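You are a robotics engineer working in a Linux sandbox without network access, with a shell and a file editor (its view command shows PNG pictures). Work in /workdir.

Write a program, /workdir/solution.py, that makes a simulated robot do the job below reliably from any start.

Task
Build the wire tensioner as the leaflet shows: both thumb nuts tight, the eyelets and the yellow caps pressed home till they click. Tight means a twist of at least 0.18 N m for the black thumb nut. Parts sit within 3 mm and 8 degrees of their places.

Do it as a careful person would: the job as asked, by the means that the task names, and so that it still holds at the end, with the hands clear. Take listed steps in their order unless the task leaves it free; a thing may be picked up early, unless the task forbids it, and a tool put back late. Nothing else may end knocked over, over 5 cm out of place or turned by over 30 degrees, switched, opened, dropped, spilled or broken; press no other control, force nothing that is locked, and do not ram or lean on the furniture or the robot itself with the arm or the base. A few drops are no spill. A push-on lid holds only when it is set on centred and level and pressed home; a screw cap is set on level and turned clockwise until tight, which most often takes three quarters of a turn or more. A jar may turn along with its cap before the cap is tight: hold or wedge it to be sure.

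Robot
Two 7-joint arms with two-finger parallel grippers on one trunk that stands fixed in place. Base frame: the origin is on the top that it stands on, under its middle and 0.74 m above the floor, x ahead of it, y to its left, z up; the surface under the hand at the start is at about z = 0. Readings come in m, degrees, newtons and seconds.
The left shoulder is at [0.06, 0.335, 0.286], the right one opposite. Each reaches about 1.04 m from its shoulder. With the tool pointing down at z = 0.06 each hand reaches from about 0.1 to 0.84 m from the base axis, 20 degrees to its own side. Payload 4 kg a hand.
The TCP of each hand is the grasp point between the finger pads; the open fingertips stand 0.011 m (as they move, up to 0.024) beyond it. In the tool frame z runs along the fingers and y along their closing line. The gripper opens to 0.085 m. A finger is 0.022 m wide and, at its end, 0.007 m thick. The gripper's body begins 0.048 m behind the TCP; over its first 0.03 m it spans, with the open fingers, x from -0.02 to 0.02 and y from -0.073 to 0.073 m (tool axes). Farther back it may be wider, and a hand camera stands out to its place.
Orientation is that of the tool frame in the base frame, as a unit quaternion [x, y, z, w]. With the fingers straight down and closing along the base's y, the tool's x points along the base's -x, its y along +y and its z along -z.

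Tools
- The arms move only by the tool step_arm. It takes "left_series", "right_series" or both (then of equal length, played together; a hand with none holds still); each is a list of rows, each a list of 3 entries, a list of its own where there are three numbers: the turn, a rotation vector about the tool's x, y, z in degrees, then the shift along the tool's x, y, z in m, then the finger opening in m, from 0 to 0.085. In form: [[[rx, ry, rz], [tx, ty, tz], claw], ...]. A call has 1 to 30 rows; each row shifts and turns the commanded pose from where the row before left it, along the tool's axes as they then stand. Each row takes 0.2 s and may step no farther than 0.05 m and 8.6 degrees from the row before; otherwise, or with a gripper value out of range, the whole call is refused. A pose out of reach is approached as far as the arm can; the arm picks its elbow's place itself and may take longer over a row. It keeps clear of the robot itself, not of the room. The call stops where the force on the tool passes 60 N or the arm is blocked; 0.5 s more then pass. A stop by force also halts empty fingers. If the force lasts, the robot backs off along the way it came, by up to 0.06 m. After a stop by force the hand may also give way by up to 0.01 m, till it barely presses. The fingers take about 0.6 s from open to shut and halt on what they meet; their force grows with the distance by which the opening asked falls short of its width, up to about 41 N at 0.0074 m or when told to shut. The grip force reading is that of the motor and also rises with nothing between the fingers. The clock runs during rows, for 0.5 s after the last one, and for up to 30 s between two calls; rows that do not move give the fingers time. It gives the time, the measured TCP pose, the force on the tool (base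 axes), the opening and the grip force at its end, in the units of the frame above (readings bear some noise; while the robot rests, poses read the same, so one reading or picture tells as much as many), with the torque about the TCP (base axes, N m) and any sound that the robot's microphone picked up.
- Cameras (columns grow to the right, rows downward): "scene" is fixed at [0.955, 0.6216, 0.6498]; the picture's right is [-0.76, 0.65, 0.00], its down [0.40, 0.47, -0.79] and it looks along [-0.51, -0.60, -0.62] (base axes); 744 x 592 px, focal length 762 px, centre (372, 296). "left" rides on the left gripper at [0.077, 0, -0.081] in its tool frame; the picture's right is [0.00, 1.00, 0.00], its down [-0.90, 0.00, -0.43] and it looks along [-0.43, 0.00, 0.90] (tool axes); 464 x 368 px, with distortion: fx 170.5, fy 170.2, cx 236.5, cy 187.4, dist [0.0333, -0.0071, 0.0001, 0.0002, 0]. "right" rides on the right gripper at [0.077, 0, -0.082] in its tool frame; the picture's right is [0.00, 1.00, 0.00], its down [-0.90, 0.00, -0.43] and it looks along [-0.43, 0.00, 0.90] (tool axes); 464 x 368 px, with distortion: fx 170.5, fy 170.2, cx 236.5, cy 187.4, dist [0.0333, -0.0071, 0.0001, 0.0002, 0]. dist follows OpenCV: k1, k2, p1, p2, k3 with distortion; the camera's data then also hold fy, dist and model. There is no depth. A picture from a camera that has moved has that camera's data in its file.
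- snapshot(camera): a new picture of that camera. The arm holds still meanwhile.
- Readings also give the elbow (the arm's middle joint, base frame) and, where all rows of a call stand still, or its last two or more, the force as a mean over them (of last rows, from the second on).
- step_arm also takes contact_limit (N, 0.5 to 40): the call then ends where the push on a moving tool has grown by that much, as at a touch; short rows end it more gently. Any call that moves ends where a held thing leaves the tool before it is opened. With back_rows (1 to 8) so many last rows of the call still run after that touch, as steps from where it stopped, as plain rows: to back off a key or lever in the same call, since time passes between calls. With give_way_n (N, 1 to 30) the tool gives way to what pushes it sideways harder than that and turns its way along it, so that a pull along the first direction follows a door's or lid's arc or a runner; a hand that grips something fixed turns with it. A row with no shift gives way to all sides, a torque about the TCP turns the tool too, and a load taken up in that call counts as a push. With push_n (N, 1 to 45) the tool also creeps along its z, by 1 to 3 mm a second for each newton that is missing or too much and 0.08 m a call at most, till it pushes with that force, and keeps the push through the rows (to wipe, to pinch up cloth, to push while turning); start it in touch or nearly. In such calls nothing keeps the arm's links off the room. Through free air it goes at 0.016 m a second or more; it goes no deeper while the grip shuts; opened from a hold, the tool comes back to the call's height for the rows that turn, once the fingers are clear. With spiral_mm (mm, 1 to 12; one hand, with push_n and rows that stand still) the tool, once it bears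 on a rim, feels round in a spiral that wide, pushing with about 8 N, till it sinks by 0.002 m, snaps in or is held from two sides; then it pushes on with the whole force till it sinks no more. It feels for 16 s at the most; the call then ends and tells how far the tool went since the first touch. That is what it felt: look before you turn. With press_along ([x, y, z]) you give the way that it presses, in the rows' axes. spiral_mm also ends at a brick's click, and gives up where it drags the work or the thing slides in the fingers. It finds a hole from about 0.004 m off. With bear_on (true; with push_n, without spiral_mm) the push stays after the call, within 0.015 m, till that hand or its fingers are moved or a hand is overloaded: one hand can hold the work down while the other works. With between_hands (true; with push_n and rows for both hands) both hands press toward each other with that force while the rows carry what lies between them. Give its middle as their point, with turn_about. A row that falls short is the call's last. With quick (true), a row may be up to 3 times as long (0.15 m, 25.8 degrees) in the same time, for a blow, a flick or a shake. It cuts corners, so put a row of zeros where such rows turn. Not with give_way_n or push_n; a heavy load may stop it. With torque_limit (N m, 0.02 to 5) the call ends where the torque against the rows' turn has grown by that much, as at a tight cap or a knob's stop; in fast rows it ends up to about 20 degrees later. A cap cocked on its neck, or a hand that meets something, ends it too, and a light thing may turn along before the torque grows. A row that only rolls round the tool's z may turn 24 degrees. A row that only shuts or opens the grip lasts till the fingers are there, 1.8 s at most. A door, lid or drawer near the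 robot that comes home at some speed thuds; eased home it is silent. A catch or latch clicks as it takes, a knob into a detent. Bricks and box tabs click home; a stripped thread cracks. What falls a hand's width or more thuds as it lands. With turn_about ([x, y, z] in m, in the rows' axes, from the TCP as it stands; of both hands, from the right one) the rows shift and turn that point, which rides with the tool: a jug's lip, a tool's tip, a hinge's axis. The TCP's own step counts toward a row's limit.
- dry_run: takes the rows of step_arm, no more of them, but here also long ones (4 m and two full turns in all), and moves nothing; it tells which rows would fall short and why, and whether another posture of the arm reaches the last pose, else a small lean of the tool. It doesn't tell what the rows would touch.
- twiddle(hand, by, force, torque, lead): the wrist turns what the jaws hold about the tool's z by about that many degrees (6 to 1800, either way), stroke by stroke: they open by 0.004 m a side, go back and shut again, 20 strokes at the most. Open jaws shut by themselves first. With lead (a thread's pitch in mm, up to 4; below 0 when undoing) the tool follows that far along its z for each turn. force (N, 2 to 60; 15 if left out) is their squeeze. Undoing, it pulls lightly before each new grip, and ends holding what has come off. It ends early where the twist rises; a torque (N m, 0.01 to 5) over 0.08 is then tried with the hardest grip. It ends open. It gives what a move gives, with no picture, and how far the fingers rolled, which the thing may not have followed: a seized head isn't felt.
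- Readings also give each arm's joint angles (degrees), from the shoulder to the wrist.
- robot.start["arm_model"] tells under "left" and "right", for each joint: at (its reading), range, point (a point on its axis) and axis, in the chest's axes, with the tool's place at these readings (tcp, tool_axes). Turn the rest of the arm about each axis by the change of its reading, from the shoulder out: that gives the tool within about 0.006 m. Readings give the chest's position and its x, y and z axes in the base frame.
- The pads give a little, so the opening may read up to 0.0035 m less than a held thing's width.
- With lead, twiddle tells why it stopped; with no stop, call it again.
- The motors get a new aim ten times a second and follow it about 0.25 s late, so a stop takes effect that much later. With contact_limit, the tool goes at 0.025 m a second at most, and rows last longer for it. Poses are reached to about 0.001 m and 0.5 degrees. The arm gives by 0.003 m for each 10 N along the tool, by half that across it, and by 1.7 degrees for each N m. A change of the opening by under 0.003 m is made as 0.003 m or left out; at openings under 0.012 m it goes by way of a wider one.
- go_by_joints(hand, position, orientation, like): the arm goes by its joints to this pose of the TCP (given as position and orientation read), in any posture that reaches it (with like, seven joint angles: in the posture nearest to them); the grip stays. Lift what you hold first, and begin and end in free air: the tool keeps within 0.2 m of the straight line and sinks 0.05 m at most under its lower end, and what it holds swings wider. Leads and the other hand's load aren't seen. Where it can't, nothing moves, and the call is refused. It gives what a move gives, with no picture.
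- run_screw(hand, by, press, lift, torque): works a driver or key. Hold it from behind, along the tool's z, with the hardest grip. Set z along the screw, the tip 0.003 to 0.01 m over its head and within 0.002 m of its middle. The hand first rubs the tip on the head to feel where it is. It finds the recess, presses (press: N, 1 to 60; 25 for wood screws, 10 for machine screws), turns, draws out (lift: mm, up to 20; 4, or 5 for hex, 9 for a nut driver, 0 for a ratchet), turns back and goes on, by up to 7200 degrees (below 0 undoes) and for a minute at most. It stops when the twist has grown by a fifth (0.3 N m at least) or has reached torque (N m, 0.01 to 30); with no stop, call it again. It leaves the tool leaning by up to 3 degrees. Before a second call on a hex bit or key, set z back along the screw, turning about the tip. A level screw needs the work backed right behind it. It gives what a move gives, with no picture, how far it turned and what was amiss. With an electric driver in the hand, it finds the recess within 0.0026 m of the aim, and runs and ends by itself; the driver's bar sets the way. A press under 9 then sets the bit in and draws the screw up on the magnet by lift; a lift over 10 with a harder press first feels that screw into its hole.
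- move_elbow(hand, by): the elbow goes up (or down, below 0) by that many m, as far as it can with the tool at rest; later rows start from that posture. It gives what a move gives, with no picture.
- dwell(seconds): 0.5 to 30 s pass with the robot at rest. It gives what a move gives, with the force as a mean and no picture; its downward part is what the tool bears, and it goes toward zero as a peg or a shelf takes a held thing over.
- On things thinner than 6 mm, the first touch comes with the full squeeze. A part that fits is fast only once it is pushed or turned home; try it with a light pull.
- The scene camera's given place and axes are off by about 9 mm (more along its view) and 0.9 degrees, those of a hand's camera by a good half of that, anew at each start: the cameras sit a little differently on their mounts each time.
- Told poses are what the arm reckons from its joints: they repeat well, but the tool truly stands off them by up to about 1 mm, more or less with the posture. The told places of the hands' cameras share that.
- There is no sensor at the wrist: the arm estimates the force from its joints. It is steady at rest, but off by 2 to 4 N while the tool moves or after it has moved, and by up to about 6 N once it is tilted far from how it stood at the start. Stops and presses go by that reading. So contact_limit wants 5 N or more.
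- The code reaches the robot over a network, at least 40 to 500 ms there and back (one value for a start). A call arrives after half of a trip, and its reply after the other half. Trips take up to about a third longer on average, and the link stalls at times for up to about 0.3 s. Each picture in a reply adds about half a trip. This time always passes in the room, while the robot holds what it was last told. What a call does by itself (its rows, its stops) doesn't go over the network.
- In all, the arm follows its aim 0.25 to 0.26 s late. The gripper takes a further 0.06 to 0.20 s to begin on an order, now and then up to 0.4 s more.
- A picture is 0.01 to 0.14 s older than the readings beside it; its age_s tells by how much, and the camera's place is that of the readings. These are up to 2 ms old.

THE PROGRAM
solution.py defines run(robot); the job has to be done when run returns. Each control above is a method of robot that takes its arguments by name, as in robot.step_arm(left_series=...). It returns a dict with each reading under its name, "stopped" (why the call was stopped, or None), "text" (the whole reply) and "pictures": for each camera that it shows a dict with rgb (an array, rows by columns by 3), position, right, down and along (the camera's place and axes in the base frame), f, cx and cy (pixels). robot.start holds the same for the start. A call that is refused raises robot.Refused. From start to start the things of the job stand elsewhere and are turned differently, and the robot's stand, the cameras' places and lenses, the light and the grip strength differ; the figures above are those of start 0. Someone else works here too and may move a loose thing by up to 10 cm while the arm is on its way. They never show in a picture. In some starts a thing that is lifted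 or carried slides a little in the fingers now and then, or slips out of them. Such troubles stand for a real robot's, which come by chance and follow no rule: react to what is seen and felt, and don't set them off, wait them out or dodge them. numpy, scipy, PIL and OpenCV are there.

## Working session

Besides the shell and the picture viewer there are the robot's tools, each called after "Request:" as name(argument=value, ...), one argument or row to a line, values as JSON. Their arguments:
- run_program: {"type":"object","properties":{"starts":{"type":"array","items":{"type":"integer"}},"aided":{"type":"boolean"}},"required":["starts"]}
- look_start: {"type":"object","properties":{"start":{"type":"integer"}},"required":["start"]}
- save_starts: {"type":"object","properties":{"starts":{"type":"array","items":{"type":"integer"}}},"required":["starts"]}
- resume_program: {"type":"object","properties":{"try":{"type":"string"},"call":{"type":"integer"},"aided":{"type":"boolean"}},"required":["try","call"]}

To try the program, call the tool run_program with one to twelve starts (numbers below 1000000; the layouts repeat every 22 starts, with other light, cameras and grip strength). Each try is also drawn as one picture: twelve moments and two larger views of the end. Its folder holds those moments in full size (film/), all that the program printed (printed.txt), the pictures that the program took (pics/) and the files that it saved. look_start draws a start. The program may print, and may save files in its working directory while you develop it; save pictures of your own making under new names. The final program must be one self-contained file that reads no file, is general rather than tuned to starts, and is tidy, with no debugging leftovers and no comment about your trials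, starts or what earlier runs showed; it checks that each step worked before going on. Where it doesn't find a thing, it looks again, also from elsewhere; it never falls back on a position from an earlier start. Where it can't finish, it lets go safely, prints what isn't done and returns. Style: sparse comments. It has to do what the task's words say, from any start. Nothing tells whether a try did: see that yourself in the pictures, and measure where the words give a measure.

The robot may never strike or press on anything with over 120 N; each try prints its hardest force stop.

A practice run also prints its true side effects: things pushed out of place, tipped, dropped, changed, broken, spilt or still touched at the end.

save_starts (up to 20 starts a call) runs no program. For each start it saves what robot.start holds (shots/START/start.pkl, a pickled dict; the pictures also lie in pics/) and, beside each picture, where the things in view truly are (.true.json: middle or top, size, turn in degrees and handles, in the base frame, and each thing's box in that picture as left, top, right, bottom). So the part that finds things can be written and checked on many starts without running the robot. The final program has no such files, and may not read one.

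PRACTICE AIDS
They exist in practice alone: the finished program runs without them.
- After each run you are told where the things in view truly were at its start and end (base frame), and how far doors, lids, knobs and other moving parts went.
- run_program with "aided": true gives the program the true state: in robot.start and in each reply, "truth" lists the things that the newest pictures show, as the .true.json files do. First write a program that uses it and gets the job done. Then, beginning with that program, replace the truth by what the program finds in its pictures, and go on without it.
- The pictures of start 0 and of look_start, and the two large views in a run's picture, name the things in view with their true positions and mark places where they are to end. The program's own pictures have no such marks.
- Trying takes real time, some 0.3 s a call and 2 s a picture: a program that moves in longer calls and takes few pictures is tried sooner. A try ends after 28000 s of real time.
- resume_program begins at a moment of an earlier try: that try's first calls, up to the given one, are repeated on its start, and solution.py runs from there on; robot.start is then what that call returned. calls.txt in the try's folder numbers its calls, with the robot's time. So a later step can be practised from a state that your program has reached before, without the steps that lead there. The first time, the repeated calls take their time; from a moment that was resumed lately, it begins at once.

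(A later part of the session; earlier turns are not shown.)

```bash
cd /workdir && cat src/a_geometry.py src/c_arm.py
```

```text
"""Builds the wire tensioner: finds the plate and the parts with the cameras and fits them in the leaflet's order."""
from collections import Counter
from contextlib import suppress
from copy import copy
from dataclasses import dataclass, field, replace
from itertools import chain as concatenated, product

import cv2
import numpy as np
from numpy.linalg import inv, norm
from scipy.linalg import block_diag
from scipy.ndimage import binary_fill_holes
from scipy.spatial import Delaunay
from scipy.spatial.transform import Rotation

MM = 1e-3
cv2.setNumThreads(1)


class Retry(Exception):
    """An attempt went wrong in a way that a fresh one may mend."""


# ---------------------------------------------------------------- frames and solids

def frame(x=0., y=0., z=0., yaw=0., pitch=0., roll=0.):
    x, y, z, yaw, pitch, roll = np.broadcast_arrays(x, y, z, yaw, pitch, roll)
    angles = np.stack([yaw, pitch, roll], -1).reshape(-1, 3)
    T = np.tile(np.eye(4), x.shape + (1, 1))
    T[..., :3, :3] = Rotation.from_euler('ZYX', angles, degrees=True).as_matrix().reshape(x.shape + (3, 3))
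    T[..., :3, 3] = np.stack([x, y, z], -1)
    return T


def frame_from(position, axes):
    T = frame(*position)
    T[:3, :3] = Rotation.from_matrix(np.transpose(axes)).as_matrix()
    return T


def tool_frame(x, y, z, heading, tilt):
    """Fingers down, camera toward `heading`; a positive `tilt` swings the fingers that way."""
    return frame(x, y, z, heading, -np.asarray(tilt), 180.)


def nudge(twist):
    T = np.eye(4)
    T[:3, :3], T[:3, 3] = cv2.Rodrigues(np.asarray(twist[3:], float))[0], twist[:3]
    return T


def raised(T, dz):
    T = T.copy()
    T[..., 2, 3] += dz
    return T


def carry(T, points):
    return points @ np.swapaxes(T[..., :3, :3], -1, -2) + T[..., None, :3, 3]


def turn(A, B):
    """Rotation vector from A to B in A's axes, in degrees."""
    return Rotation.from_matrix(np.swapaxes(A[..., :3, :3], -1, -2) @ B[..., :3, :3]).as_rotvec(degrees=True)


def gap(A, B):
    return norm(A[..., :3, 3] - B[..., :3, 3], axis=-1)


def between(A, B, share):
    return A @ nudge(np.r_[(inv(A) @ B)[:3, 3], np.radians(turn(A, B))] * share)


def yaw_of(T):
    return np.degrees(np.arctan2(T[..., 1, 0], T[..., 0, 0]))


def grid(*axes):
    return [a.ravel() for a in np.meshgrid(*axes)]


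def block(x, y, length, width, bottom, top):
    """Prisms are (x, y, half length, half width, corner radius, bottom, top); given in mm."""
    return np.array([x, y, length / 2, width / 2, 0, bottom, top]) * MM


def cylinder(x, y, radius, bottom, top):
    return np.array([x, y, 0, 0, radius, bottom, top]) * MM


def distance(prism, points):
    x, y, half_length, half_width, radius, bottom, top = prism.astype(points.dtype)
    a, b = abs(points[..., 0] - x) - half_length, abs(points[..., 1] - y) - half_width
    side = np.sqrt(np.maximum(a, 0) ** 2 + np.maximum(b, 0) ** 2) + np.minimum(np.maximum(a, b), 0) - radius
    end = np.maximum(bottom - points[..., 2], points[..., 2] - top)
    return np.sqrt(np.maximum(side, 0) ** 2 + np.maximum(end, 0) ** 2) + np.minimum(np.maximum(side, end), 0)


def distance_to(solids, points):
    """Distance of each point from the nearest of the solids, each (pose, prisms, margin)."""
    flat = points.reshape(-1, 3).astype(np.float32)
    nearest = np.ones(len(flat), np.float32)
    for pose, prisms, margin in solids:
        local = np.asfortranarray(carry(inv(pose).astype(np.float32), flat))
        for prism in prisms:
            nearest = np.minimum(nearest, distance(prism, local) - np.float32(margin))
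    return nearest.reshape(points.shape[:-1])


def rim(prism, tone, count=32):
    """Samples of a prism's top edge: point, outward normal, height of the side, colour step inward."""
    x, y, half_length, half_width, radius, bottom, top = prism
    if radius:
        angle = np.arange(count) * 2 * np.pi / count
        normals = np.c_[np.cos(angle), np.sin(angle)]
        points = radius * normals
    else:
        points, normals = [], []
        for normal in np.array([(1, 0), (0, 1), (-1, 0), (0, -1)]):
            half = np.array([half_length, half_width])
            along = normal[::-1] * half
            n = max(2, round(count * norm(along) / half.sum() / 2))
            points += [normal * half + along * t for t in np.linspace(-1, 1, n + 2)[1:-1]]
            normals += [normal] * n
    ones = np.ones((len(points), 1))
    return np.c_[np.add(points, (x, y)), top * ones, normals, 0 * ones, (top - bottom) * ones, ones * tone]


def ring(x, y, radius, height, tone, count=32):
    return rim(cylinder(x, y, radius, height, height), tone, count)


def corners(prisms):
    points = []
    for x, y, half_length, half_width, radius, bottom, top in prisms:
        flat = ring(0, 0, radius / MM, 0, LIGHT, 24)[:, :2] if radius else np.c_[tuple(grid([-1, 1], [-1, 1]))] * (half_length, half_width)
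        points += [np.c_[flat + (x, y), np.full(len(flat), z)] for z in (bottom, top)]
    return np.vstack(points)


def silhouette(prisms, tone, count=32):
    edges = []
    for prism in prisms:
        edge = rim(prism, tone, count)
        beside = edge[:, :3] + (edge[:, 3:6] - (0, 0, 1)) * .3 * MM
        edges.append(edge[np.all([distance(other, beside) > 0 for other in prisms], axis=0)])
    return np.vstack(edges)


# ---------------------------------------------------------------- grips

def tip_length(opening):
    """How far the fingertips stand beyond the TCP."""
    return np.sqrt(.057 ** 2 - (opening / 2 - .006) ** 2) - .033


@dataclass
class Grip:
    """The tool's pose in a part's frame, the width between the fingers there, and how the part is put down."""
    pose: np.ndarray
    width: float
    penalty: float
    rest: np.ndarray = field(default_factory=frame)

    @property
    def opening(self):
        return self.width + 13 * MM


def grips(width, tilts=(0,), headings=(0,), x=0., floor=1.7, penalty=0.):
    """Grips round the upright line through `x`, the pads' lowest corner at `floor`; given in mm."""
    found = []
    for heading, tilt in zip(*grid(headings, tilts)):
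        sine, cosine = np.sin(np.radians(tilt)), np.cos(np.radians(tilt))
        tips = frame(x * MM, yaw=heading) @ tool_frame(13 * MM * sine * cosine, 0, (floor + 11 * abs(sine)) * MM, 0, tilt)
        found.append(Grip(tips @ frame(z=-tip_length(width * MM)), width * MM, penalty + (tilt / 50) ** 2))
    return found


def pushes(top):
    """Shut fingertips flat on a part's top, or, where the hand has to lean, their lowest edge on its middle."""
    leaning = [grips(1, [tilt], x=x, floor=top, penalty=10.)[0] for tilt, x in ((-20, -6.2), (20, 6.2), (35, 2.9))]
    return grips(1, floor=top) + leaning


def righting_grips(kind, pose):
    """Grips on a part that lies askew. Turning the hand about their closing line stands it up, or nearly;
    where that can't be done at once, it is first put down on its side in a free place."""
    leans = np.arange(-100, 101, 10)
    leans = leans[(abs(leans) < min(10 + 12 * kind.width * MM / kind.height, 45)) | (abs(leans) >= 80) & (pose[2, 2] < .3)]
    tilt, depth, side, lean = grid(range(-180, 180, 10), (-2, 0, 2, 4, 7), range(-12, 13, 3), leans)
    tips, hull = tool_frame(0, 0, 0, 0, tilt) @ frame(side * MM, 0, depth * MM), corners(kind.prisms)
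    upward = np.degrees(np.arctan2(pose[2, 1], pose[2, 0]))
    pinches = [(frame(x * MM, 0, (bottom + top) / 2 * MM, heading + upward * kind.is_round), top - bottom, width, 0)
               for x, bottom, top, heading, width in kind.pinches]
    if abs(pose[2, 2]) < .5:
        by_faces = frame(z=kind.height / 2, yaw=upward if kind.is_round else 90 * round(upward / 90), pitch=90) @ frame(yaw=90)
        pinches.append((by_faces, kind.width, kind.height / MM, 9))
    found = {}
    for (n, (pinch, length, width, dislike)), back in product(enumerate(pinches), (0, 180)):
        pinch = pinch @ frame(yaw=back)
        line = carry(inv(tips), np.linspace(-.5, .5, 15)[:, None] * (0, 0, length * MM)) / MM
        held = ((abs(line[..., 0]) < 11) & (line[..., 2] < 0)).mean(1)
        rests = frame(yaw=yaw_of(pinch), pitch=lean) @ frame_from((0, 0, 0), pinch[:3, :3])
        rests = raised(rests, -carry(rests, hull)[..., 2].min(1))
        taken, put = pose @ pinch @ tips, rests @ pinch @ tips
        spare = taken[:, 2, 3] - 11 * MM * abs(taken[:, 2, 0]) - carry(pose, hull)[:, 2].min()
        hover = np.maximum(1.7 * MM - put[:, 2, 3] + 11 * MM * abs(put[:, 2, 0]), 0)
        able = ((held * length > 4.5) & (spare > 1.5 * MM) & (hover < 5 * MM) & (taken[:, 2, 2] < -.55)
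                & (put[:, 2, 2] < -.55) & (put[:, 2, 0] > -.55))
        penalty = (dislike + 3 * (1 - held) + np.minimum((lean / 20) ** 2, 8 + abs(abs(lean) - 90) / 10) + hover / MM / 2
                   + 1.5 * put[:, 2, 0] ** 2 + 6 * taken[:, 2, 1] ** 2)
        for i in sorted(np.flatnonzero(able), key=lambda i: -penalty[i]):
            tool = pinch @ tips[i] @ frame(z=-tip_length(width * MM))
            found[n, back, tilt[i], depth[i]] = Grip(tool, width * MM, penalty[i], raised(rests[i], hover[i]))
    return list(found.values())


# ---------------------------------------------------------------- the parts (mm), each lying on z = 0

ON_GROUND, LIGHT, STEEL, DARK = (1, -.7, -.3), (1, 0, 0), (1, -.4, -.2), (-.7, -.3, 0)
BLUE_ON_GREEN, WHITE_ON_BLUE, WHITE_ON_RED = (0, -1, 1), (.6, .4, 0), (0, .5, .5)
TILTS = (-30, -15, 0, 15, 25, 35, 45, 55)


@dataclass
class Kind:
    """`turns` leave the part looking the same; it is fitted in a `fitting` grip and may be moved in a `moving` one.
    To tell how it lies: the `body` that shows its colour, and dark or steel `marks` (x, z, the side they face).
    `pinches` (x, bottom, top, heading, width) are upright lines across which it can be held however it lies."""
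    colour: str
    length: float
    width: float
    prisms: list
    outline: np.ndarray
    turns: np.ndarray
    fitting: list
    moving: list
    body: list
    marks: list
    pinches: list
    reversible: bool

    @property
    def height(self):
        return self.prisms[0][6]

    @property
    def is_round(self):
        return self.length == self.width


def bore(x, top):
    return [(x, 0, -1), (x, top, 1)]


def round_kind(colour, diameter, height, tone, floor=1.7, hub=0):
    prisms = [cylinder(0, 0, diameter / 2, hub, height)] + [cylinder(0, 0, 7, 0, hub)] * bool(hub)
    moving = grips(diameter, TILTS, floor=floor) + grips(diameter, headings=(0, 180), x=6.5, floor=floor, penalty=1.)
    return Kind(colour, diameter, diameter, prisms, ring(0, 0, diameter / 2, height, tone), frame(yaw=np.arange(0, 360, 15)),
                grips(diameter, floor=floor), moving, prisms, bore(0, height), [(0, hub, height, 0, diameter)], not hub)


def eyelet_kind():
    prisms = [block(-4, 0, 32, 22, .5, 12.5), block(16, 0, 8, 11, 4, 9)]
    outline = np.vstack([silhouette(prisms[:1], ON_GROUND), silhouette(prisms, ON_GROUND, 10)[-6:],
                         ring(-10, 0, 7, 13, WHITE_ON_RED, 16)])
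    # The fingers point toward the tongue, so that a quarter turn brings it down with the hand still above the plate.
    fitting = (grips(22, (45, 50, 55, 58), x=-4, penalty=-1.) + grips(22, (-30, -35, -40), [180], x=-6))
    moving = (grips(22, TILTS, (0, 180), x=-4) + grips(40, TILTS, (90, 270), penalty=.5)
              + grips(22, (0, 15), (0, 180), x=-4, floor=9, penalty=2.5))
    return Kind('red', 32, 22, prisms, outline, frame(z=np.array([0, 13 * MM]), roll=[0, 180]), fitting, moving,
                prisms[:1], bore(-14.5, 13) + bore(-5.5, 13) + [(18, 6.5, 0)], [(-4, 0, 13, 0, 22), (0, 3, 10, 90, 40)], True)


def lever_kind():
    body = [block(1, 0, 85, 16, 0, 8), cylinder(-41.5, 0, 10, 0, 10), cylinder(LEVER_PIN, 0, 8, 0, 11)]
    outline = np.vstack([silhouette(body, ON_GROUND, 28), ring(-41.5, 0, 3.5, 10, DARK, 12),
                         ring(-11.5, 0, 3.2, 8, DARK, 12)])
    moving = [grip for x in (-17, 0, 20) for grip in grips(16, TILTS, (0, 180), x=x, penalty=abs(x) / 100)]
    moving += grips(6, TILTS, range(0, 360, 30), x=LEVER_PIN, floor=13.5, penalty=2.)
    marks = bore(-41.5, 10) + bore(-11.5, 8) + [(LEVER_PIN, z, 0) for z in (20, 28)]
    pinches = [(x, 0, 8, 0, 16) for x in (-17, 0, 20)] + [(LEVER_PIN, 19, 32, 90, 6)]
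    return Kind('orange', 103, 16, body + [cylinder(LEVER_PIN, 0, 3, 0, 32)], outline, frame()[None],
                grips(16, headings=(0, 180), x=-18), moving, body, marks, pinches, False)


LEVER_PIN, THREAD_PITCH = 43.5, 1.
KINDS = {
    'eyelet': eyelet_kind(),
    'disc': replace(round_kind('plain', 36, 8, STEEL), body=[cylinder(0, 0, 18, 7, 8)]),
    'pad': round_kind('plain', 36, 10, LIGHT, floor=2.5),
    'wheel': round_kind('plain', 56, 16, LIGHT),
    'nut': round_kind('plain', 26, 16, ON_GROUND, hub=7),
    'lever': lever_kind(),
    'pulley': round_kind('pink', 32, 12, LIGHT),
    'cap': replace(round_kind('yellow', 16, 14, LIGHT), marks=[(0, 0, -1)], reversible=False),
}
LOOKALIKE, CLICKING = ('disc', 'pad'), ('eyelet', 'cap')

PLATE_TOP = 12 * MM
POST_A, POST_B, POST_C, PIVOT, STOP_PIN = (-75, -35), (-12, 30), (30, -42), (62, 45), (79.2, 20.4)
PLATE = [block(0, 0, 300, 150, 0, 12), cylinder(*POST_A, 3, 0, 58.5), cylinder(*POST_B, 5, 0, 38.5),
         cylinder(*POST_C, 3, 0, 34), cylinder(*PIVOT, 3, 0, 30), cylinder(*STOP_PIN, 2.5, 0, 20)]
LABELS = [block(-95, 58, 85, 14.3, 12, 12), block(-132, -60, 16.3, 10.6, 12, 12), block(108, 66, 22.6, 10.6, 12, 12)]
PLATE_OUTLINE = np.vstack([rim(PLATE[0], BLUE_ON_GREEN, 120)]
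                          + [rim(label, WHITE_ON_BLUE, n) for label, n in zip(LABELS, (36, 12, 12))])

LEAFLET_WIDTH, LEAFLET_DEPTH, LEAFLET_FACE, LEAFLET_SLOPE = 420, 193, 323, 55


@dataclass(eq=False)
class Step:
    """`seat` is the part's final pose on the plate or the lever; it meets its post `entry` above that
    and comes to rest `rest` above it, before it is pressed or screwed home."""
    name: str
    kind: str
    seat: np.ndarray
    entry: float
    rest: float = 0.
    on_lever: bool = False


def on_post(name, kind, post, bottom, tip, rest=0., on_lever=False):
    return Step(name, kind, frame(post[0] * MM, post[1] * MM, bottom * MM), (tip - bottom) * MM, rest * MM, on_lever)


def in_slot(name, x, y):
    return Step(name, 'eyelet', frame((x - 6.5) * MM, y * MM, 23 * MM, pitch=90), 9 * MM, 4 * MM)


LEVER_SEAT = frame(PIVOT[0] * MM, PIVOT[1] * MM, PLATE_TOP, -55) @ frame(41.5 * MM)
STEPS = [
    in_slot('eyelet in the IN slot', -132, -35),
    in_slot('eyelet in the OUT slot', 132, 50),
    on_post('lower steel disc', 'disc', POST_A, 14, 58.5),
    on_post('lower pad', 'pad', POST_A, 22, 58.5),
    on_post('upper pad', 'pad', POST_A, 32, 58.5),
    on_post('upper steel disc', 'disc', POST_A, 42, 58.5),
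    on_post('tension wheel', 'wheel', POST_B, 14, 38.5),
    on_post('thumb nut over the discs', 'nut', POST_A, 50, 58.5, 6),
    on_post('thumb nut over the wheel', 'nut', POST_B, 30, 38.5, 6),
    Step('dancer arm', 'lever', LEVER_SEAT, 18 * MM),
    on_post('pulley on the plate', 'pulley', POST_C, 14, 34),
    on_post('pulley on the dancer arm', 'pulley', (LEVER_PIN, 0), 11, 32, on_lever=True),
    on_post('cap over the plate pulley', 'cap', POST_C, 26, 34, 1.6),
    on_post('cap on the pivot', 'cap', PIVOT, 22, 30, 1.6),
    on_post('cap on the dancer arm', 'cap', (LEVER_PIN, 0), 23, 32, 1.6, on_lever=True),
]


# ---------------------------------------------------------------- the arms

class Chain:
    """An arm's joints (radians), from the robot's own description of them. Works on whole arrays of postures."""
    MIDDLE = np.radians([0, 45, 0, 80, 0, 60, 0])
    LEEWAY = np.radians([150, 70, 90, 61, 140, 50, 156])

    def __init__(self, model, chest):
        self.zero = np.radians(model['at'])
        self.limits = np.radians(model['range']).T
        self.points = carry(chest, np.array(model['point']))
        self.axes = np.array(model['axis']) @ chest[:3, :3].T
        self.axes /= norm(self.axes, axis=1, keepdims=True)
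        self.crosses = np.array([np.cross(np.eye(3), axis) for axis in self.axes])
        self.tool = chest @ frame_from(model['tcp'], model['tool_axes'])
        self.shoulder = self.points[1]
        limbs = np.diff([*self.points[1::2], self.tool[:3, 3]], axis=0)
        self.lengths = norm(limbs, axis=1)
        self.signs = np.ones(7)
        self.signs[::2] = np.sign((self.axes[::2] * np.vstack([(0, 0, 1), limbs])).sum(1))
        self.flange = self.tool[:3, :3]
        for axis, angle in zip('zyzyzyz', self.zero * self.signs):
            self.flange = Rotation.from_euler(axis, -angle).as_matrix() @ self.flange

    def forward(self, q):
        """The tool's pose, and each joint's point and axis."""
        T = np.tile(np.eye(4), (len(q), 1, 1))
        points, axes = np.empty((2, len(q), 7, 3))
        for i, cross in enumerate(self.crosses):
            angle = (q[:, i] - self.zero[i])[:, None, None]
            points[:, i], axes[:, i] = T[:, :3, :3] @ self.points[i] + T[:, :3, 3], T[:, :3, :3] @ self.axes[i]
            T[:, :3, :3] = T[:, :3, :3] @ (np.eye(3) + np.sin(angle) * cross + (1 - np.cos(angle)) * cross @ cross)
            T[:, :3, 3] = points[:, i] - T[:, :3, :3] @ self.points[i]
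        return T @ self.tool, points, axes

    def settle(self, q, goals, rounds=4):
        """The least change of the postures that reaches the poses; NaN where it doesn't."""
        for _ in range(rounds):
            T, points, axes = self.forward(q)
            rotation = Rotation.from_matrix(goals[..., :3, :3] @ T[:, :3, :3].transpose(0, 2, 1)).as_rotvec()
            error = np.c_[goals[..., :3, 3] - T[:, :3, 3], rotation]
            slopes = np.dstack([np.cross(axes, T[:, None, :3, 3] - points), axes])
            change = slopes @ np.linalg.solve(slopes.transpose(0, 2, 1) @ slopes + 1e-5 * np.eye(6), error[..., None])
            q = q + change[..., 0].clip(-.4, .4)
        return np.where(norm(error, axis=1, keepdims=True) < 3e-3, q, np.nan)

    def posture(self, goals):
        """The postures with the elbow up."""
        upper, fore, hand = self.lengths
        x, y, z = (goals[:, :3, 3] - hand * goals[:, :3, 2] - self.shoulder).T
        bend = np.arccos(np.clip((x * x + y * y + z * z - upper ** 2 - fore ** 2) / (2 * upper * fore), -1, .99))
        lean = np.arctan2(np.hypot(x, y), z) - np.arctan2(fore * np.sin(bend), upper + fore * np.cos(bend))
        swing = np.arctan2(y, x)
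        forearm = Rotation.from_euler('ZY', np.c_[swing, lean + bend]).as_matrix()
        W = forearm.transpose(0, 2, 1) @ goals[:, :3, :3] @ self.flange.T
        wrist = np.c_[np.arctan2(W[:, 1, 2], W[:, 0, 2]), np.arccos(W[:, 2, 2].clip(-1, 1)),
                      np.arctan2(W[:, 2, 1], -W[:, 2, 0])]
        return self.settle(np.c_[swing, lean, 0 * swing, bend, wrist] * self.signs, goals)

    def strain(self, q):
        """How awkward each posture is; infinite near a joint's end or with the wrist stretched out."""
        used = abs(q - self.MIDDLE) / self.LEEWAY
        strain = (used ** 4).sum(1) + .5 * used[:, 6] ** 2 + 4 * np.exp(-(q[:, 5] / .45) ** 2)
        return np.where((used < 1).all(1), strain, np.inf)

    def follow(self, q, poses):
        """The postures through which the robot takes the arm along the poses, or None where it can't."""
        trail = [q]
        for pose in poses:
            q = self.settle(q[None], pose, 3)[0]
            within = (abs(q) < np.maximum(self.limits[1] - .06, abs(trail[-1]) + .002)).all()
            if not within or q[5] < min(.14, trail[0][5] - .05):
                return None
            trail.append(q)
        return np.array(trail[1:])

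    def spheres(self, q, hand):
        """Centres and radii of spheres that cover the hand and the limbs."""
        T, points, _ = self.forward(q)
        shoulder, elbow, wrist = points[:, 1:2], points[:, 3:4], points[:, 5:6]
        upper, fore = np.linspace(.35, 1, 5)[:, None], np.linspace(.2, 1, 5)[:, None]
        centres = np.hstack([carry(T, hand[:, :3]), shoulder + upper * (elbow - shoulder), elbow + fore * (wrist - elbow)])
        return centres, np.r_[hand[:, 3], [.065] * 5, [.056] * 5]

    def solids(self, q):
        T, points, _ = self.forward(q[None])
        solids = [(T[0], [cylinder(0, 0, 48, -360, -130), block(24, 0, 160, 150, -190, 25)], 20 * MM)]
        for start, (x, y, z), length in zip(points[0, 1::2], np.diff(points[0, 1::2], axis=0), self.lengths):
            limb = frame(*start, *np.degrees([np.arctan2(y, x), np.arctan2(np.hypot(x, y), z)]))
            solids.append((limb, [cylinder(0, 0, 55, -45, length / MM + 50)], 15 * MM))
        return solids


def hand_spheres(opening):
    """Rows of x, y, z and radius in the tool's frame."""
    half, tip = opening / 2 / MM, tip_length(opening) / MM
    side = ([(x, half + 3.5, tip - 3.5, 3.5) for x in (-8, 0, 8)]
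            + [(x, half + 7, tip - z, 7) for x in (-5, 5) for z in (12, 22, 32)]
            + [(x, half + 15, tip - 46, 14) for x in (-7, 7)]
            + [(0, 32 + half / 2, -52, 22), (0, 50, -80, 25), (42, 20, -165, 38)])
    middle = [(0, 0, -68, 24), (-36, 0, -97, 27), (0, 0, -112, 44), (50, 0, -100, 24), (84, 0, -95, 28),
              (0, 0, -160, 51), (0, 0, -210, 51), (0, 0, -260, 51)]
    return np.vstack([side, np.multiply(side, (1, -1, 1, 1)), middle]) * MM


def line(start, goal, stride=40 * MM):
    count = int(np.ceil(max(gap(start, goal) / stride, norm(turn(start, goal)) / 7.5, 1)))
    return [between(start, goal, k / count) for k in range(1, count + 1)]


def aloft(pose):
    return raised(pose, max(.22 - pose[2, 3], 0))


@dataclass
class Load:
    """A part in the hand: its pose in the tool's frame, whether it is `sure` to stand when it is put down,
    and pixels that it covered when it was taken."""
    kind: str
    grip: Grip
    pose: np.ndarray
    opening: float
    sure: bool
    pixels: np.ndarray = None


class Arm:
    """`pose` is where the tool is measured to be, `aim` where the rows so far have sent it."""

    def __init__(self, robot, side):
        self.robot, self.side = robot, side
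        start = robot.start
        self.chain = Chain(start['arm_model'][side], frame_from(start['chest position'], start['chest axes']))
        self.mount = np.zeros(6)
        self.load = self.parking = None
        self.clicked = False
        self.read(start)
        self.claw = min(self.opening, .085)
        self.first_view = View(start['pictures'][side])
        self.camera = inv(self.pose) @ self.first_view.told

    def read(self, reply):
        axes = Rotation.from_quat(reply[self.side + '_orientation']).as_matrix().T
        self.pose = self.aim = frame_from(reply[self.side + '_position'], axes)
        self.joints = np.radians(reply[self.side + '_joint angles'])
        self.force, self.opening = np.array(reply[self.side + '_ft_force']), reply[self.side + '_opening']
        self.stopped = reply.get('stopped')
        heard = ' '.join(text for text in reply.get('text', '').splitlines() if text.startswith('heard'))
        if 'snap' in heard or 'pop' in heard:
            self.clicked = heard.rfind('snap') > heard.rfind('pop')

    def call(self, control, **arguments):
        try:
            reply = getattr(self.robot, control)(**arguments)
        except self.robot.Refused as refusal:
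            raise Retry(f'{control} was refused: {refusal}') from None
        self.read(reply)
        return reply

    def view(self):
        return View(self.robot.snapshot(camera=self.side)['pictures'][self.side], self.mount)

    def held_in(self, view):
        """The kind of the held part and its pose when the picture was taken, in a list."""
        return [(self.load.kind, view.told @ inv(self.camera) @ self.load.pose)] if self.load else []

    def rows(self, poses):
        return [[turn(a, b).round(5).tolist(), (inv(a) @ b)[:3, 3].round(7).tolist(), self.claw]
                for a, b in zip([self.aim, *poses], poses)]

    def play(self, poses, **options):
        rows = self.rows(poses)
        for first in range(0, len(rows), 30):
            self.call('step_arm', **{self.side + '_series': rows[first:first + 30]}, **options)
            if self.stopped:
                break
        else:
            self.aim = poses[-1]
        if self.has_lost_load():
            raise Retry(f'the {self.load.kind} slipped out of the fingers')

    def has_lost_load(self):
        return self.load and self.opening < .6 * self.load.opening

    def allows(self, poses):
        rows = self.rows(poses[::-(len(poses) // 31 + 1)][::-1])
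        return 'short' not in self.robot.dry_run(**{self.side + '_series': rows})['text']

    def is_at(self, goal, within=2.5 * MM):
        return gap(self.pose, goal) < within and norm(turn(self.pose, goal)) < 1.5

    def move(self, goal, within=2.5 * MM):
        """Goes straight through free air, and mends what it misses."""
        for _ in range(3):
            self.play(line(self.aim, goal))
            self.aim = between(self.aim, self.pose, .6 if self.is_at(goal) else 1)
            if self.stopped or self.is_at(goal, within):
                break
        if self.stopped or not self.is_at(goal):
            raise Retry(f'the {self.side} hand did not get there: {self.stopped or "out of reach"}')

    def feel(self, goal):
        """Goes slowly toward the goal, as far as the first touch."""
        start = self.aim
        self.play(line(start, goal, 3 * MM), contact_limit=6)
        if self.stopped:
            way = goal[:3, 3] - start[:3, 3]
            self.aim = between(start, goal, (self.pose - start)[:3, 3] @ way / (way @ way))

    def dab(self, place):
        """Hops to above the place and presses lightly on it; returns how far below it the tool got."""
        above = raised(place, 3 * MM)
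        clear = raised(self.aim, above[2, 3] - self.aim[2, 3])
        self.play([clear, clear, above, above, raised(place, -4 * MM)])
        return place[2, 3] - self.pose[2, 3]

    def search(self, place, depth, dabs):
        """Dabs ever farther round the place till the held part sinks that much deeper than before,
        then lets the hole centre it."""
        sunk = [0.]
        for k in range(dabs):
            x, y = .8 * MM * np.sqrt(k) * np.array([np.cos(2.4 * k), np.sin(2.4 * k)])
            sunk.append(self.dab(frame(x, y) @ place))
            if sunk[-1] > depth + max(min(sunk[-5:-1]), 0):
                self.play([frame(*(self.pose - self.aim)[:3, 3] - (0, 0, 3 * MM)) @ self.aim])
                return True
        return False

    def press(self, force, floor):
        """Pushes down, giving way sideways, till something clicks home; then eases off without pulling."""
        start = self.force
        for _ in range(24):
            if self.clicked or self.force[2] > force or self.pose[2, 3] < floor:
                break
            sideways = np.clip(.2 * (self.force - start)[:2], -.8, .8)
            self.play([frame(*sideways * MM, -2 * MM) @ self.aim])
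            if self.stopped:
                return
        self.play([raised(self.aim, max(self.pose[2, 3] - self.aim[2, 3] - MM, 0))])

    def set_claw(self, claw):
        self.claw = claw
        self.play([self.aim])

    def let_go(self):
        opening, self.load = self.load.grip.opening, None
        self.set_claw(opening)

    def hand(self):
        """Spheres round the hand and what it holds."""
        if not self.load:
            return hand_spheres(max(self.opening, self.claw))
        kind = KINDS[self.load.kind]
        points = kind.outline[::3, :3] * (1, 1, .5)
        radii = np.full(len(points), kind.height / 2 + 2 * MM)
        return np.vstack([hand_spheres(self.load.grip.width), np.c_[carry(self.load.pose, points), radii]])

    def lift_elbow(self):
        upright = self.chain.posture(self.pose[None])[0]
        elbows = self.chain.forward(np.array([self.joints, upright]))[1][:, 3]
        if norm(elbows[0] - elbows[1]) > .07:
            self.call('move_elbow', hand=self.side, by=.2)

    def swing(self, posture):
        """Goes by the joints, well above the table."""
        goal = self.chain.forward(posture[None])[0][0]
        self.move(aloft(self.pose))
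        self.call('go_by_joints', hand=self.side, position=goal[:3, 3].tolist(), like=np.degrees(posture).tolist(),
                  orientation=Rotation.from_matrix(goal[:3, :3]).as_quat().tolist())

    def unwind(self):
        """Takes the usual posture where the arm stands twisted."""
        upright = self.chain.posture(aloft(self.pose)[None])[0]
        upright[6] = np.clip(upright[6] + 2 * np.pi * np.round((self.joints[6] - upright[6]) / 2 / np.pi), -2.7, 2.7)
        if np.isfinite(upright).all() and abs(self.joints - upright)[:6].max() > np.radians(70):
            self.swing(upright)

    def path(self, postures):
        """Tool poses, a row apart, as the joints go straight from one posture to the next."""
        poses = []
        for a, b in zip(postures, postures[1:]):
            fine = self.chain.forward(np.linspace(a, b, 300))[0]
            fine[:, 2, 3] = np.maximum(fine[:, 2, 3], np.linspace(fine[0, 2, 3], fine[-1, 2, 3], 300))
            rows = np.cumsum(np.maximum(gap(fine[:-1], fine[1:]) / .04, norm(turn(fine[:-1], fine[1:]), axis=1) / 7))
            marks = np.linspace(0, rows[-1], int(rows[-1]) + 2)[1:]
            poses += poses[-1:] + list(fine[1:][np.searchsorted(rows, marks - 1e-9)])
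        return poses

    def paced(self, poses, postures):
        """More rows wherever a joint would have to hurry, for the robot would swing the elbow out instead."""
        counts = np.ceil(np.degrees(abs(np.diff(postures, axis=0))).max(1) / 8.5).astype(int).clip(1)
        return [between(a, b, k / n) for a, b, n in zip([self.aim, *poses], poses, counts) for k in range(1, n + 1)]
```

```bash
cd /workdir && cat src/b_vision.py
```

```text
# ---------------------------------------------------------------- vision

def shrunk(mask, size):
    return cv2.erode(mask.astype(np.uint8), np.ones((size, size), np.uint8)) > 0


class View:
    """One picture with its camera, sorted into table, plate, coloured things and black, grey or white ones.
    `mount` corrects the camera's told place."""

    def __init__(self, picture, mount=None):
        self.image = np.asarray(picture['rgb'], np.float32)
        self.told = frame_from(picture['position'], [picture['right'], picture['down'], picture['along']])
        self.focal = np.array([picture['f'], picture.get('fy', picture['f'])])
        self.centre = np.array([picture['cx'], picture['cy']])
        self.lens = np.array(picture.get('dist', np.zeros(5)), float)
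        self.size = np.array(self.image.shape[1::-1])
        self.remount(np.zeros(6) if mount is None else mount)
        r, g, b = cv2.split(cv2.GaussianBlur(self.image, (0, 0), .6))
        tinted = .8 * np.maximum(g, b) - r > 8
        self.green, self.blue = tinted & (g > b), tinted & (b > 1.2 * g)
        self.ground = self.green | self.blue
        self.warm = ~tinted & ((r - g > .12 * r + 8) | (g - b > .35 * g + 15) | (r - g > 18) & (b > g + 4))
        self.plain = ~tinted & ~self.warm
        self.white = min(255, 1.7 * np.median(g[self.green])) if self.green.any() else 238.

    def remount(self, mount):
        self.mount, self.pose = mount, self.told @ nudge(mount)
        self.eye = self.pose[:3, 3]

    def project(self, points, pose=None):
        local = carry(inv(self.pose if pose is None else pose), points)
        x, y = np.moveaxis(local[..., :2] / np.maximum(local[..., 2:], 1e-6), -1, 0)
        k1, k2, p1, p2 = self.lens[:4]
        r2 = x * x + y * y
        radial = 1 + k1 * r2 + k2 * r2 * r2
        bent = np.stack([x * radial + 2 * p1 * x * y + p2 * (r2 + 2 * x * x),
                         y * radial + p1 * (r2 + 2 * y * y) + 2 * p2 * x * y], -1)
        return np.where(r2[..., None] < 4.5, bent * self.focal + self.centre, -1e4)

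    def shows(self, pixels, border=2):
        return ((pixels > border) & (pixels < self.size - 1 - border)).all(-1)

    def on_plane(self, pixels, z):
        matrix = np.array([[self.focal[0], 0, self.centre[0]], [0, self.focal[1], self.centre[1]], [0, 0, 1]])
        flat = cv2.undistortPoints(np.asarray(pixels, float).reshape(-1, 1, 2), matrix, self.lens)[:, 0]
        rays = np.c_[flat, np.ones(len(flat))] @ self.pose[:3, :3].T
        return self.eye + rays * (z - self.eye[2]) / np.minimum(rays[:, 2:], -1e-3)

    def read(self, image, points):
        """The image's values where the points appear, and whether they do."""
        pixels = self.project(points)
        column, row = np.clip(pixels.round().astype(int), 0, self.size - 1).T
        return image[row, column], self.shows(pixels)

    def shape(self, prisms, pose):
        """The pixels that a part covers."""
        shape = np.zeros(self.ground.shape, np.uint8)
        for prism in prisms:
            top = rim(prism, LIGHT)[:, :3]
            pixels = self.project(carry(pose, np.vstack([top, top - (0, 0, prism[6] - prism[5])])))
            cv2.fillConvexPoly(shape, cv2.convexHull(pixels.round().astype(np.int32)), 1)
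        return shape > 0

    def margin(self, kind, pose):
        """The pixels just inside the contour of a part."""
        shape = self.shape(kind.prisms, pose)
        return (shrunk(shape, 5) > shrunk(shape, 17)) & shrunk(self.plain if kind.colour == 'plain' else self.warm, 5)

    def whiteness(self, mask):
        return np.percentile(self.image[mask][:, 0], 70) / self.white

    def edges(self, outline, pose, reach, any_tone=False):
        """For each outline sample in view: its point, the edge found across it, the edge's normal, a weight."""
        normals = outline[:, 3:6] @ pose[:3, :3].T
        facing = ((self.eye - carry(pose, outline[:, :3])) * normals).sum(1) > 0
        local = outline[:, :3] - np.outer(facing * outline[:, 6], (0, 0, 1))
        points = carry(pose, local)
        pixels = self.project(points)
        along = self.project(points + 1e-4 * np.cross(pose[:3, 2], normals)) - pixels
        across = along[:, ::-1] * (1, -1) / (norm(along, axis=1, keepdims=True) + 1e-12)
        across *= np.sign(((self.project(points + 1e-4 * normals) - pixels) * across).sum(1, keepdims=True))
        offsets = np.arange(-reach - 1.5, reach + 1.51, .25)
        lines = (pixels[:, None] + offsets[:, None] * across[:, None]).astype(np.float32)
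        profile = cv2.remap(self.image, lines[..., 0], lines[..., 1], cv2.INTER_CUBIC)
        steps = profile[:, :-8] - profile[:, 8:]
        steps = norm(steps, axis=2) if any_tone else (steps * outline[:, None, 7:]).sum(2)
        peak = steps.argmax(1)
        inner = np.clip(peak, 2, steps.shape[1] - 3)
        before, at, after = (steps[np.arange(len(steps)), inner + k] for k in (-2, 0, 2))
        offset = offsets[4:-4][inner] + .25 * (before - after) / np.minimum(before - 2 * at + after, -1e-6)
        weight = (peak == inner) * (at > 14) * np.where(facing & (outline[:, 6] > 0), .5, 1.)
        seen = self.shows(pixels, reach + 2)
        return local[seen], (pixels + offset[:, None] * across)[seen], across[seen], weight[seen]


def fit(views, outline, pose, reaches, free=(0, 1, 5), play=0., any_tone=False):
    """Slides and turns `pose` in its own plane till the outline lies on the pictures' edges; with `play`, up to 1, the
    camera gives on its mount. Returns the pose, the share of the outline that was found there, and that mount."""
    free = list(free) + (list(range(6, 12)) if play else [])
    views, mount, state = [copy(view) for view in views], views[0].mount, np.zeros(12)
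    stiffness = np.repeat([30, 3, 150 / (play or 1), 80 / (play or 1)], 3)[free] ** 2

    def misfit(values):
        placed = pose @ nudge(values[:6])
        if play:
            for view in views:
                view.remount(mount + values[6:])
        return np.concatenate([((view.project(carry(placed, points)) - found) * across).sum(1)
                               for view, (points, found, across, _) in zip(views, edges)])

    for reach in reaches:
        edges = [view.edges(outline, pose @ nudge(state[:6]), reach, any_tone) for view in views]
        weight = np.concatenate([edge[3] for edge in edges])
        errors = misfit(state)
        slopes = np.array([(misfit(state + 1e-5 * np.eye(12)[k]) - errors) / 1e-5 for k in free])
        change = np.zeros(len(free))
        for _ in range(6):
            pull = slopes * weight / (1 + ((errors + change @ slopes) / max(.3, reach / 3 - .3)) ** 2)
            change = -np.linalg.solve(pull @ slopes.T + np.diag(stiffness), pull @ errors + stiffness * state[free])
        state[free] += change
        errors = misfit(state)
    support = ((weight > 0) & (abs(errors) < .7)).sum() / max(len(weight), len(outline) / 2)
    return (pose @ nudge(state[:6]), support) + ((views[0].mount,) if play else ())


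def best_match(views, tests, layers, turns):
    """Tries a flat pose everywhere on the table. `tests` gives two masks of a view; a layer is (height, points,
    evidence), where `evidence` turns the numbers of views that pass each test at a place into a score."""
    cell, pad = 8 * MM, 48
    xs, ys = np.arange(-.4, 1.4, cell), np.arange(-.9, .9, cell)
    x, y = grid(xs, ys)
    counts = {height: np.zeros((2, len(x)), np.float32) for height, _, _ in layers}
    for view in views:
        masks = np.dstack(tests(view))
        for height in counts:
            values, seen = view.read(masks, np.c_[x, y, np.full(len(x), height)])
            counts[height] += values.T * seen
    maps = [np.pad(evidence(*counts[height]).astype(np.float32).reshape(len(ys), -1), pad)
            for height, _, evidence in layers]
    best_score, best_pose = -np.inf, None
    for yaw in turns:
        score = 0
        for layer, (_, points, _) in zip(maps, layers):
            for i, j in (points @ frame(yaw=yaw)[:2, :2].T / cell).round().astype(int) + pad:
                score = score + layer[j:j + len(ys), i:i + len(xs)]
        k = score.argmax()
        if score.flat[k] > best_score:
            best_score, best_pose = score.flat[k], frame(x[k], y[k], 0, yaw)
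    return best_pose, best_score / sum(len(points) for _, points, _ in layers)


def patch(xs, ys):
    return np.c_[tuple(grid(xs, ys))] * MM


ON_PLATE = patch(np.linspace(-138, 138, 10), np.linspace(-63, 63, 5))
OFF_PLATE = np.vstack([patch(np.linspace(-140, 140, 10), [-88, 88]), patch([-163, 163], np.linspace(-65, 65, 5))])


def find_plate(views):
    """The plate's rough pose, up to half a turn, or None."""
    layers = [(PLATE_TOP, ON_PLATE, lambda green, blue: np.sign(blue - green)),
              (PLATE_TOP, OFF_PLATE, lambda green, blue: np.sign(green - blue))]
    pose, score = best_match(views, lambda view: (view.green, view.blue), layers, np.arange(0, 180, 3))
    return pose if score > .25 else None


def plate_has_left(view, plate):
    def showing(mask, points, height=PLATE_TOP):
        points = carry(plate, np.c_[points, np.full(len(points), height)])
        values, seen = view.read(mask, points)
        return values & seen & (norm(points - view.eye, axis=1) < min(.45, 2.5 * view.eye[2]))

    right = showing(view.blue, ON_PLATE).sum() + showing(view.green, OFF_PLATE).sum()
    wrong = showing(view.green, ON_PLATE).sum() + (showing(view.blue, OFF_PLATE) & showing(view.blue, OFF_PLATE, 0)).sum()
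    return wrong > 3 + .06 * right


def find_leaflet(views):
    """The middle of the stand's front edge, x pointing to its back, or None. No ray through its face
    can have reached the table, and the table shows in front of it and on both sides."""
    def tests(view):
        blue = cv2.blur(view.blue.astype(np.float32), (25, 25))
        light = view.image[..., 2] > 90
        paper = cv2.blur((view.plain & light).astype(np.float32), (25, 25))
        return view.green | view.blue & (paper < .03), light & (paper > .1) & (blue > .02)

    half, slope = LEAFLET_WIDTH / 2, np.radians(LEAFLET_SLOPE)
    across = np.linspace(12 - half, half - 12, 12)
    layers = [(0., patch([-12, -30], across), lambda free, printed: np.sign(free) - .3)]
    for up in (12, 60, 140, 220):
        back, height = up * np.cos(slope), round(up * np.sin(slope)) * MM
        layers += [(height, patch([back], across), lambda free, printed: np.where(free, -2, np.sign(printed))),
                   (height, patch([back - 8, back + 8], [-half - 14, half + 14]), lambda free, printed: np.sign(free))]
    pose, score = best_match(views, tests, layers, np.arange(0, 360, 4))
    if score < .3:
        return None
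    foot = rim(block(20, 0, 40, LEAFLET_WIDTH, 0, 0), LIGHT, 120)
    foot[:, 2] = foot[:, 0] * np.tan(slope)
    near = [view for view in views if gap(view.pose, pose) < .7]
    return fit(near, foot[foot[:, 3] <= 0], pose, (10, 6, 3, 2))[0] if near else pose


@dataclass(eq=False)
class Thing:
    """A loose part, or with no kind anything else that lies on the table. Till it is `checked`, it may lie any way up."""
    kind: str
    colour: str
    pose: np.ndarray
    prisms: list
    seen_from: float
    whiteness: float
    support: float = 0.
    felt: bool = False
    checked: bool = False
    askew: bool = False
    doubt: int = 0

    @property
    def middle(self):
        return carry(self.pose, np.array([[0, 0, self.prisms[0][6] / 2]]))[0]

    @property
    def solid(self):
        return self.pose, self.prisms, 0

    @property
    def is_raised(self):
        return self.pose[2, 3] > PLATE_TOP / 3

    def distrust(self):
        self.checked, self.doubt = False, self.doubt + 1

    def covers(self, other):
        inside = distance_to([self.solid], raised(other.pose, 4 * MM)[:3, 3]) < 0
        alike = self.colour == other.colour
        reach = .75 * KINDS[other.kind].length if alike and other.kind and other.colour != 'plain' else 0
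        return gap(self.pose, other.pose) < max(16, reach) * MM or inside and alike

    def merge(self, new):
        """Keeps the better of two sightings."""
        if self.kind and not new.kind:
            better = new.seen_from < min(.8 * self.seen_from, .25)
        else:
            better = new.seen_from < max(1.15 * self.seen_from, .3) or new.kind and not self.kind
        if better and not self.askew:
            self.checked &= bool(self.kind)
            if not (self.felt and new.kind in LOOKALIKE):
                self.kind, self.prisms = new.kind, new.prisms
            self.colour, self.pose, self.seen_from, self.support = new.colour, new.pose, new.seen_from, new.support
        self.whiteness = min(self.whiteness, new.whiteness)
        return self


def colour_of(pixels):
    r, g, b = np.moveaxis(pixels, -1, 0)
    hue = (g - b) / np.maximum(r - b, 1)
    return np.select([hue > .62, hue > .22, g < .55 * r], ['yellow', 'orange', 'red'], 'pink')


def match(view, name, place, whiteness):
    """The part whose outline fits best about a place, or None. A pad passes for a disc."""
    kind, found = KINDS[name], []
    if name == 'pad' or kind.colour == 'plain' and (whiteness > .42 if name == 'nut' else whiteness < .28):
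        return None
    for yaw in [-yaw_of(place)] if kind.is_round else range(0, 360, 30 if name == 'eyelet' else 90):
        start = place @ frame(yaw=yaw) @ frame(4 * MM * (name == 'eyelet'))
        pose, support = fit([view], kind.outline, start, (4, 3, 2, 1.5), (0, 1) if kind.is_round else (0, 1, 5))
        if support > (.5 if kind.colour == 'plain' else .15) and gap(pose, start) < 12 * MM:
            found.append(Thing(name, kind.colour, pose, kind.prisms, gap(place, view.pose), whiteness, support))
    return best_of(found)


def best_of(things):
    return max(filter(None, things), key=lambda thing: thing.support, default=None)


def identify(view, colour, whiteness, contour, ground):
    """The thing that a blob shows, by the outline that fits it best."""
    (x, y), sides, angle = cv2.minAreaRect(np.float32(view.on_plane(contour, ground + 6 * MM)[:, :2] / MM))
    pose = frame(x * MM, y * MM, ground, angle)
    away = gap(pose, view.pose)
    if away > .75 or view.eye[2] < .4 * away:
        return None
    blur = 3 * away / view.focal[0] / MM
    slant = abs((view.eye - pose[:3, 3]) @ pose[:3, :2]) / view.eye[2]
    found = []
    for name, kind in KINDS.items():
        spread = blur + norm(slant) * kind.height / MM
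        if (kind.colour == colour and .7 * kind.length - blur < max(sides) < 1.25 * kind.length + spread
                and .7 * kind.width - blur < min(sides) < 1.3 * kind.width + spread):
            found.append(match(view, name, pose, whiteness))
    if min(sides) > 10 + blur and max(sides) < 190:
        box = block(0, 0, *np.maximum(sides - 12 * slant, 10), 0, 22 if max(sides) > 70 else 14)
        found.append(Thing(None, colour, pose, [box], away, whiteness))
    return best_of(found)


def sight(view, ground_at, known=()):
    """All things that stand out whole against the table or the plate, once the known solids are cut away."""
    rest = shrunk(~np.any([view.shape(prisms, pose) for pose, prisms, _ in known], axis=0), 5) if known else True
    things = []
    for mask, is_warm in ((view.warm & rest, True), (view.plain & shrunk(~view.warm, 3) & rest, False)):
        contours, tree = cv2.findContours(mask.astype(np.uint8), cv2.RETR_CCOMP, cv2.CHAIN_APPROX_NONE)
        for contour, links in zip(contours, tree[0] if contours else ()):
            if links[3] >= 0 or not 8 <= len(contour) < 900 or not view.shows(contour).all():
                continue
            blob = cv2.drawContours(np.zeros(mask.shape, np.uint8), [contour], 0, 1, -1) > 0
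            ground = ground_at(view.on_plane(contour.mean(0), PLATE_TOP)[0])
            if (view.ground if ground else view.green)[shrunk(~blob, 5) > shrunk(~blob, 11)].mean() < (.3 if known else .4):
                continue
            pixels = view.image[blob & mask]
            chroma = pixels[:, 0] - pixels[:, 1:].min(1)
            colour = str(colour_of(pixels[chroma >= np.median(chroma)].mean(0))) if is_warm else 'plain'
            things.append(identify(view, colour, view.whiteness(blob & mask), contour, ground))
    return list(filter(None, things))


def seek(view, name, ground_at):
    """Parts of one kind near the camera, also where they touch other things or lie on them."""
    name = 'disc' if name in LOOKALIKE else name
    kind, span = KINDS[name], np.arange(-250, 250) * MM
    x, y = grid(span, span)
    points = np.c_[x, y, 0 * x] + (*view.eye[:2], kind.height + 6 * MM)
    family = view.plain if kind.colour == 'plain' else view.warm
    mask = family if kind.colour == 'plain' else family & (colour_of(view.image) == kind.colour)
    flat = binary_fill_holes(np.all(view.read(mask, points), axis=0).reshape(len(span), -1))
    cores = cv2.distanceTransform(flat.astype(np.uint8), cv2.DIST_L2, 5) > .38 * kind.width
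    things = []
    for contour in cv2.findContours(cores.astype(np.uint8), cv2.RETR_EXTERNAL, cv2.CHAIN_APPROX_NONE)[0]:
        middle, sides, angle = cv2.minAreaRect(contour)
        if min(sides) > .6 * kind.width:
            continue
        pixel = view.project(points[0] + np.r_[middle, 0] * MM)
        ground, best = ground_at(view.on_plane(pixel, PLATE_TOP)[0]), None
        for z in ground + np.array([0, 6, 12, 18]) * MM:
            place = frame(*view.on_plane(pixel, z + kind.height)[0, :2], z, angle)
            shape = view.shape(kind.prisms, place)
            thing = family[shape].mean() > .5 and match(view, name, place, view.whiteness(shape))
            if thing and thing.support > (best.support + .2 if best else .45):
                best = thing
        things.append(best)
    return list(filter(None, things))


def blurred(image, sigma):
    return cv2.GaussianBlur(np.float32(image), (0, 0), sigma)


def sample(image, pixels):
    return cv2.remap(image, np.float32(pixels), None, cv2.INTER_LINEAR, borderMode=cv2.BORDER_REPLICATE)


def cues(view, name):
    """For each pixel: how far it is outside the areas of a part's colour, and whether it looks like a mark."""
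    colour, red = KINDS[name].colour, view.image[..., 0]
    if colour == 'plain':
        white = view.image.max(2) / view.white
        body = view.plain & (white < .42 if name == 'nut' else white > .28 * (name != 'wheel'))
    else:
        body = view.warm & (colour_of(view.image) == colour)
    body = binary_fill_holes(body)
    inside, outside = shrunk(body, 3), shrunk(~body, 5)
    own, other = (norm(view.image - blurred(view.image * mask[..., None], 2) / (blurred(mask, 2)[..., None] + 1e-6), axis=2)
                  for mask in (inside, outside))
    body = binary_fill_holes(shrunk(body, 5) | ~outside & (own < other)).astype(np.uint8)
    away = cv2.distanceTransform(1 - body, cv2.DIST_L2, 5) - cv2.distanceTransform(body, cv2.DIST_L2, 5) + body
    marked = (red < .72 * cv2.morphologyEx(red, cv2.MORPH_CLOSE, np.ones((15, 15)))) | view.plain & (colour != 'plain')
    return blurred(away.clip(-50, 50) - (.5 if colour == 'plain' else 1), .7), blurred(2. * marked - 1, 1)


def contours(view, points, directions):
    """Twice as many pixels as directions on the convex contour of each set of points."""
    pixels = view.project(points)
    outer = np.take_along_axis(pixels, (directions @ pixels.swapaxes(1, 2)).argmax(2)[..., None], 1).repeat(2, 1)
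    return (outer + np.roll(outer, -1, 1)) / 2


def lie_of(views, name, place, clearance):
    """How a part lies near a place, any way up: of many poses tried and refined, the one that best matches its contour
    and marks, with a liking for level ones. Also gives the share of the contour that was found."""
    kind, random = KINDS[name], np.random.default_rng(0)
    whole = corners(kind.prisms)
    centre = (whole.min(0) + whole.max(0)) / 2
    x, z, faces = np.transpose(kind.marks)
    whole, body, marks = whole - centre, corners(kind.body) - centre, np.c_[x, 0 * x, z] * MM - centre
    maps, directions = [cues(view, name) for view in views], ring(0, 0, 1, 0, LIGHT, 48)[:, 3:5]
    # The unknowns of a pose: its shift in mm, and a slight one of each picture.
    moves = np.vstack([(view.project(place + MM * np.eye(3)) - view.project(place[None])).T for view in views])
    moves = np.c_[moves, np.eye(len(moves))]
    terms, stiffness = block_diag(*[directions] * len(views)) @ moves, np.diag([.1] * 3 + [10] * len(moves))
    poses = frame(*(place + random.normal(0, (4 + kind.length / 10) * MM, (4000, 3))).T)
    poses[:, :3, :3] = Rotation.random(len(poses), random).as_matrix()
    poses = raised(poses, -clearance(carry(poses, whole)).min(1) / 2)
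    for spread in (12, 8, 5, 3, 2, 1, 0):
        outlines = [contours(view, carry(poses, body), directions[::2]) for view in views]
        state, scale = np.zeros((len(poses), len(stiffness), 1)), 1 + spread / 5
        for _ in range(4):
            shifts = (moves @ state).reshape(len(poses), -1, 1, 2).swapaxes(0, 1)
            errors = np.hstack([sample(away, outline + shift) for (away, _), outline, shift in zip(maps, outlines, shifts)])
            weights = 1 / (1 + (errors / scale / np.where(errors > 0, 2, .8)) ** 2)
            pull = terms.T * weights[:, None]
            state -= np.linalg.solve(pull @ terms + stiffness, pull @ errors[..., None] + stiffness @ state)
        costs = ((errors ** 2 * weights).sum(1) + 10 * (state[:, 3:] ** 2).sum((1, 2))) / len(terms) / scale ** 2
        for view, (_, marked), shift in zip(views, maps, shifts):
            facing = (poses[:, :3, 2] @ (view.eye - place) / norm(view.eye - place))[:, None] * faces
            seen = np.where(faces, np.clip(3 * facing - .9, 0, 1), .5) * sample(marked, view.project(carry(poses, marks)) + shift)
            costs -= .35 * seen.sum(1) / len(views) / np.sqrt(len(marks))
        poses[:, :3, 3] += state[:, :3, 0] * MM
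        up = abs(poses[:, 2, :3])
        level = np.maximum(up[:, 2], norm(up[:, :2], axis=1) if kind.is_round else up[:, :2].max(1))
        costs += .15 * np.minimum(np.arccos(level.clip(0, 1)) / .26, 1) / scale
        costs += .1 * np.maximum(-clearance(carry(poses, whole)).min(1) / MM - 2, 0)
        order = np.argsort(costs)[:40]
        best, support = poses[order[0]], (abs(errors[order[0]]) < 1).mean()
        poses = poses[order].repeat(12, 0) @ frame(0, 0, 0, *random.normal(0, spread, (3, 480)) * (np.arange(480) % 12 > 0))
    return best @ frame(roll=180 * (kind.reversible and best[2, 2] < 0)) @ frame(*-centre), support
```

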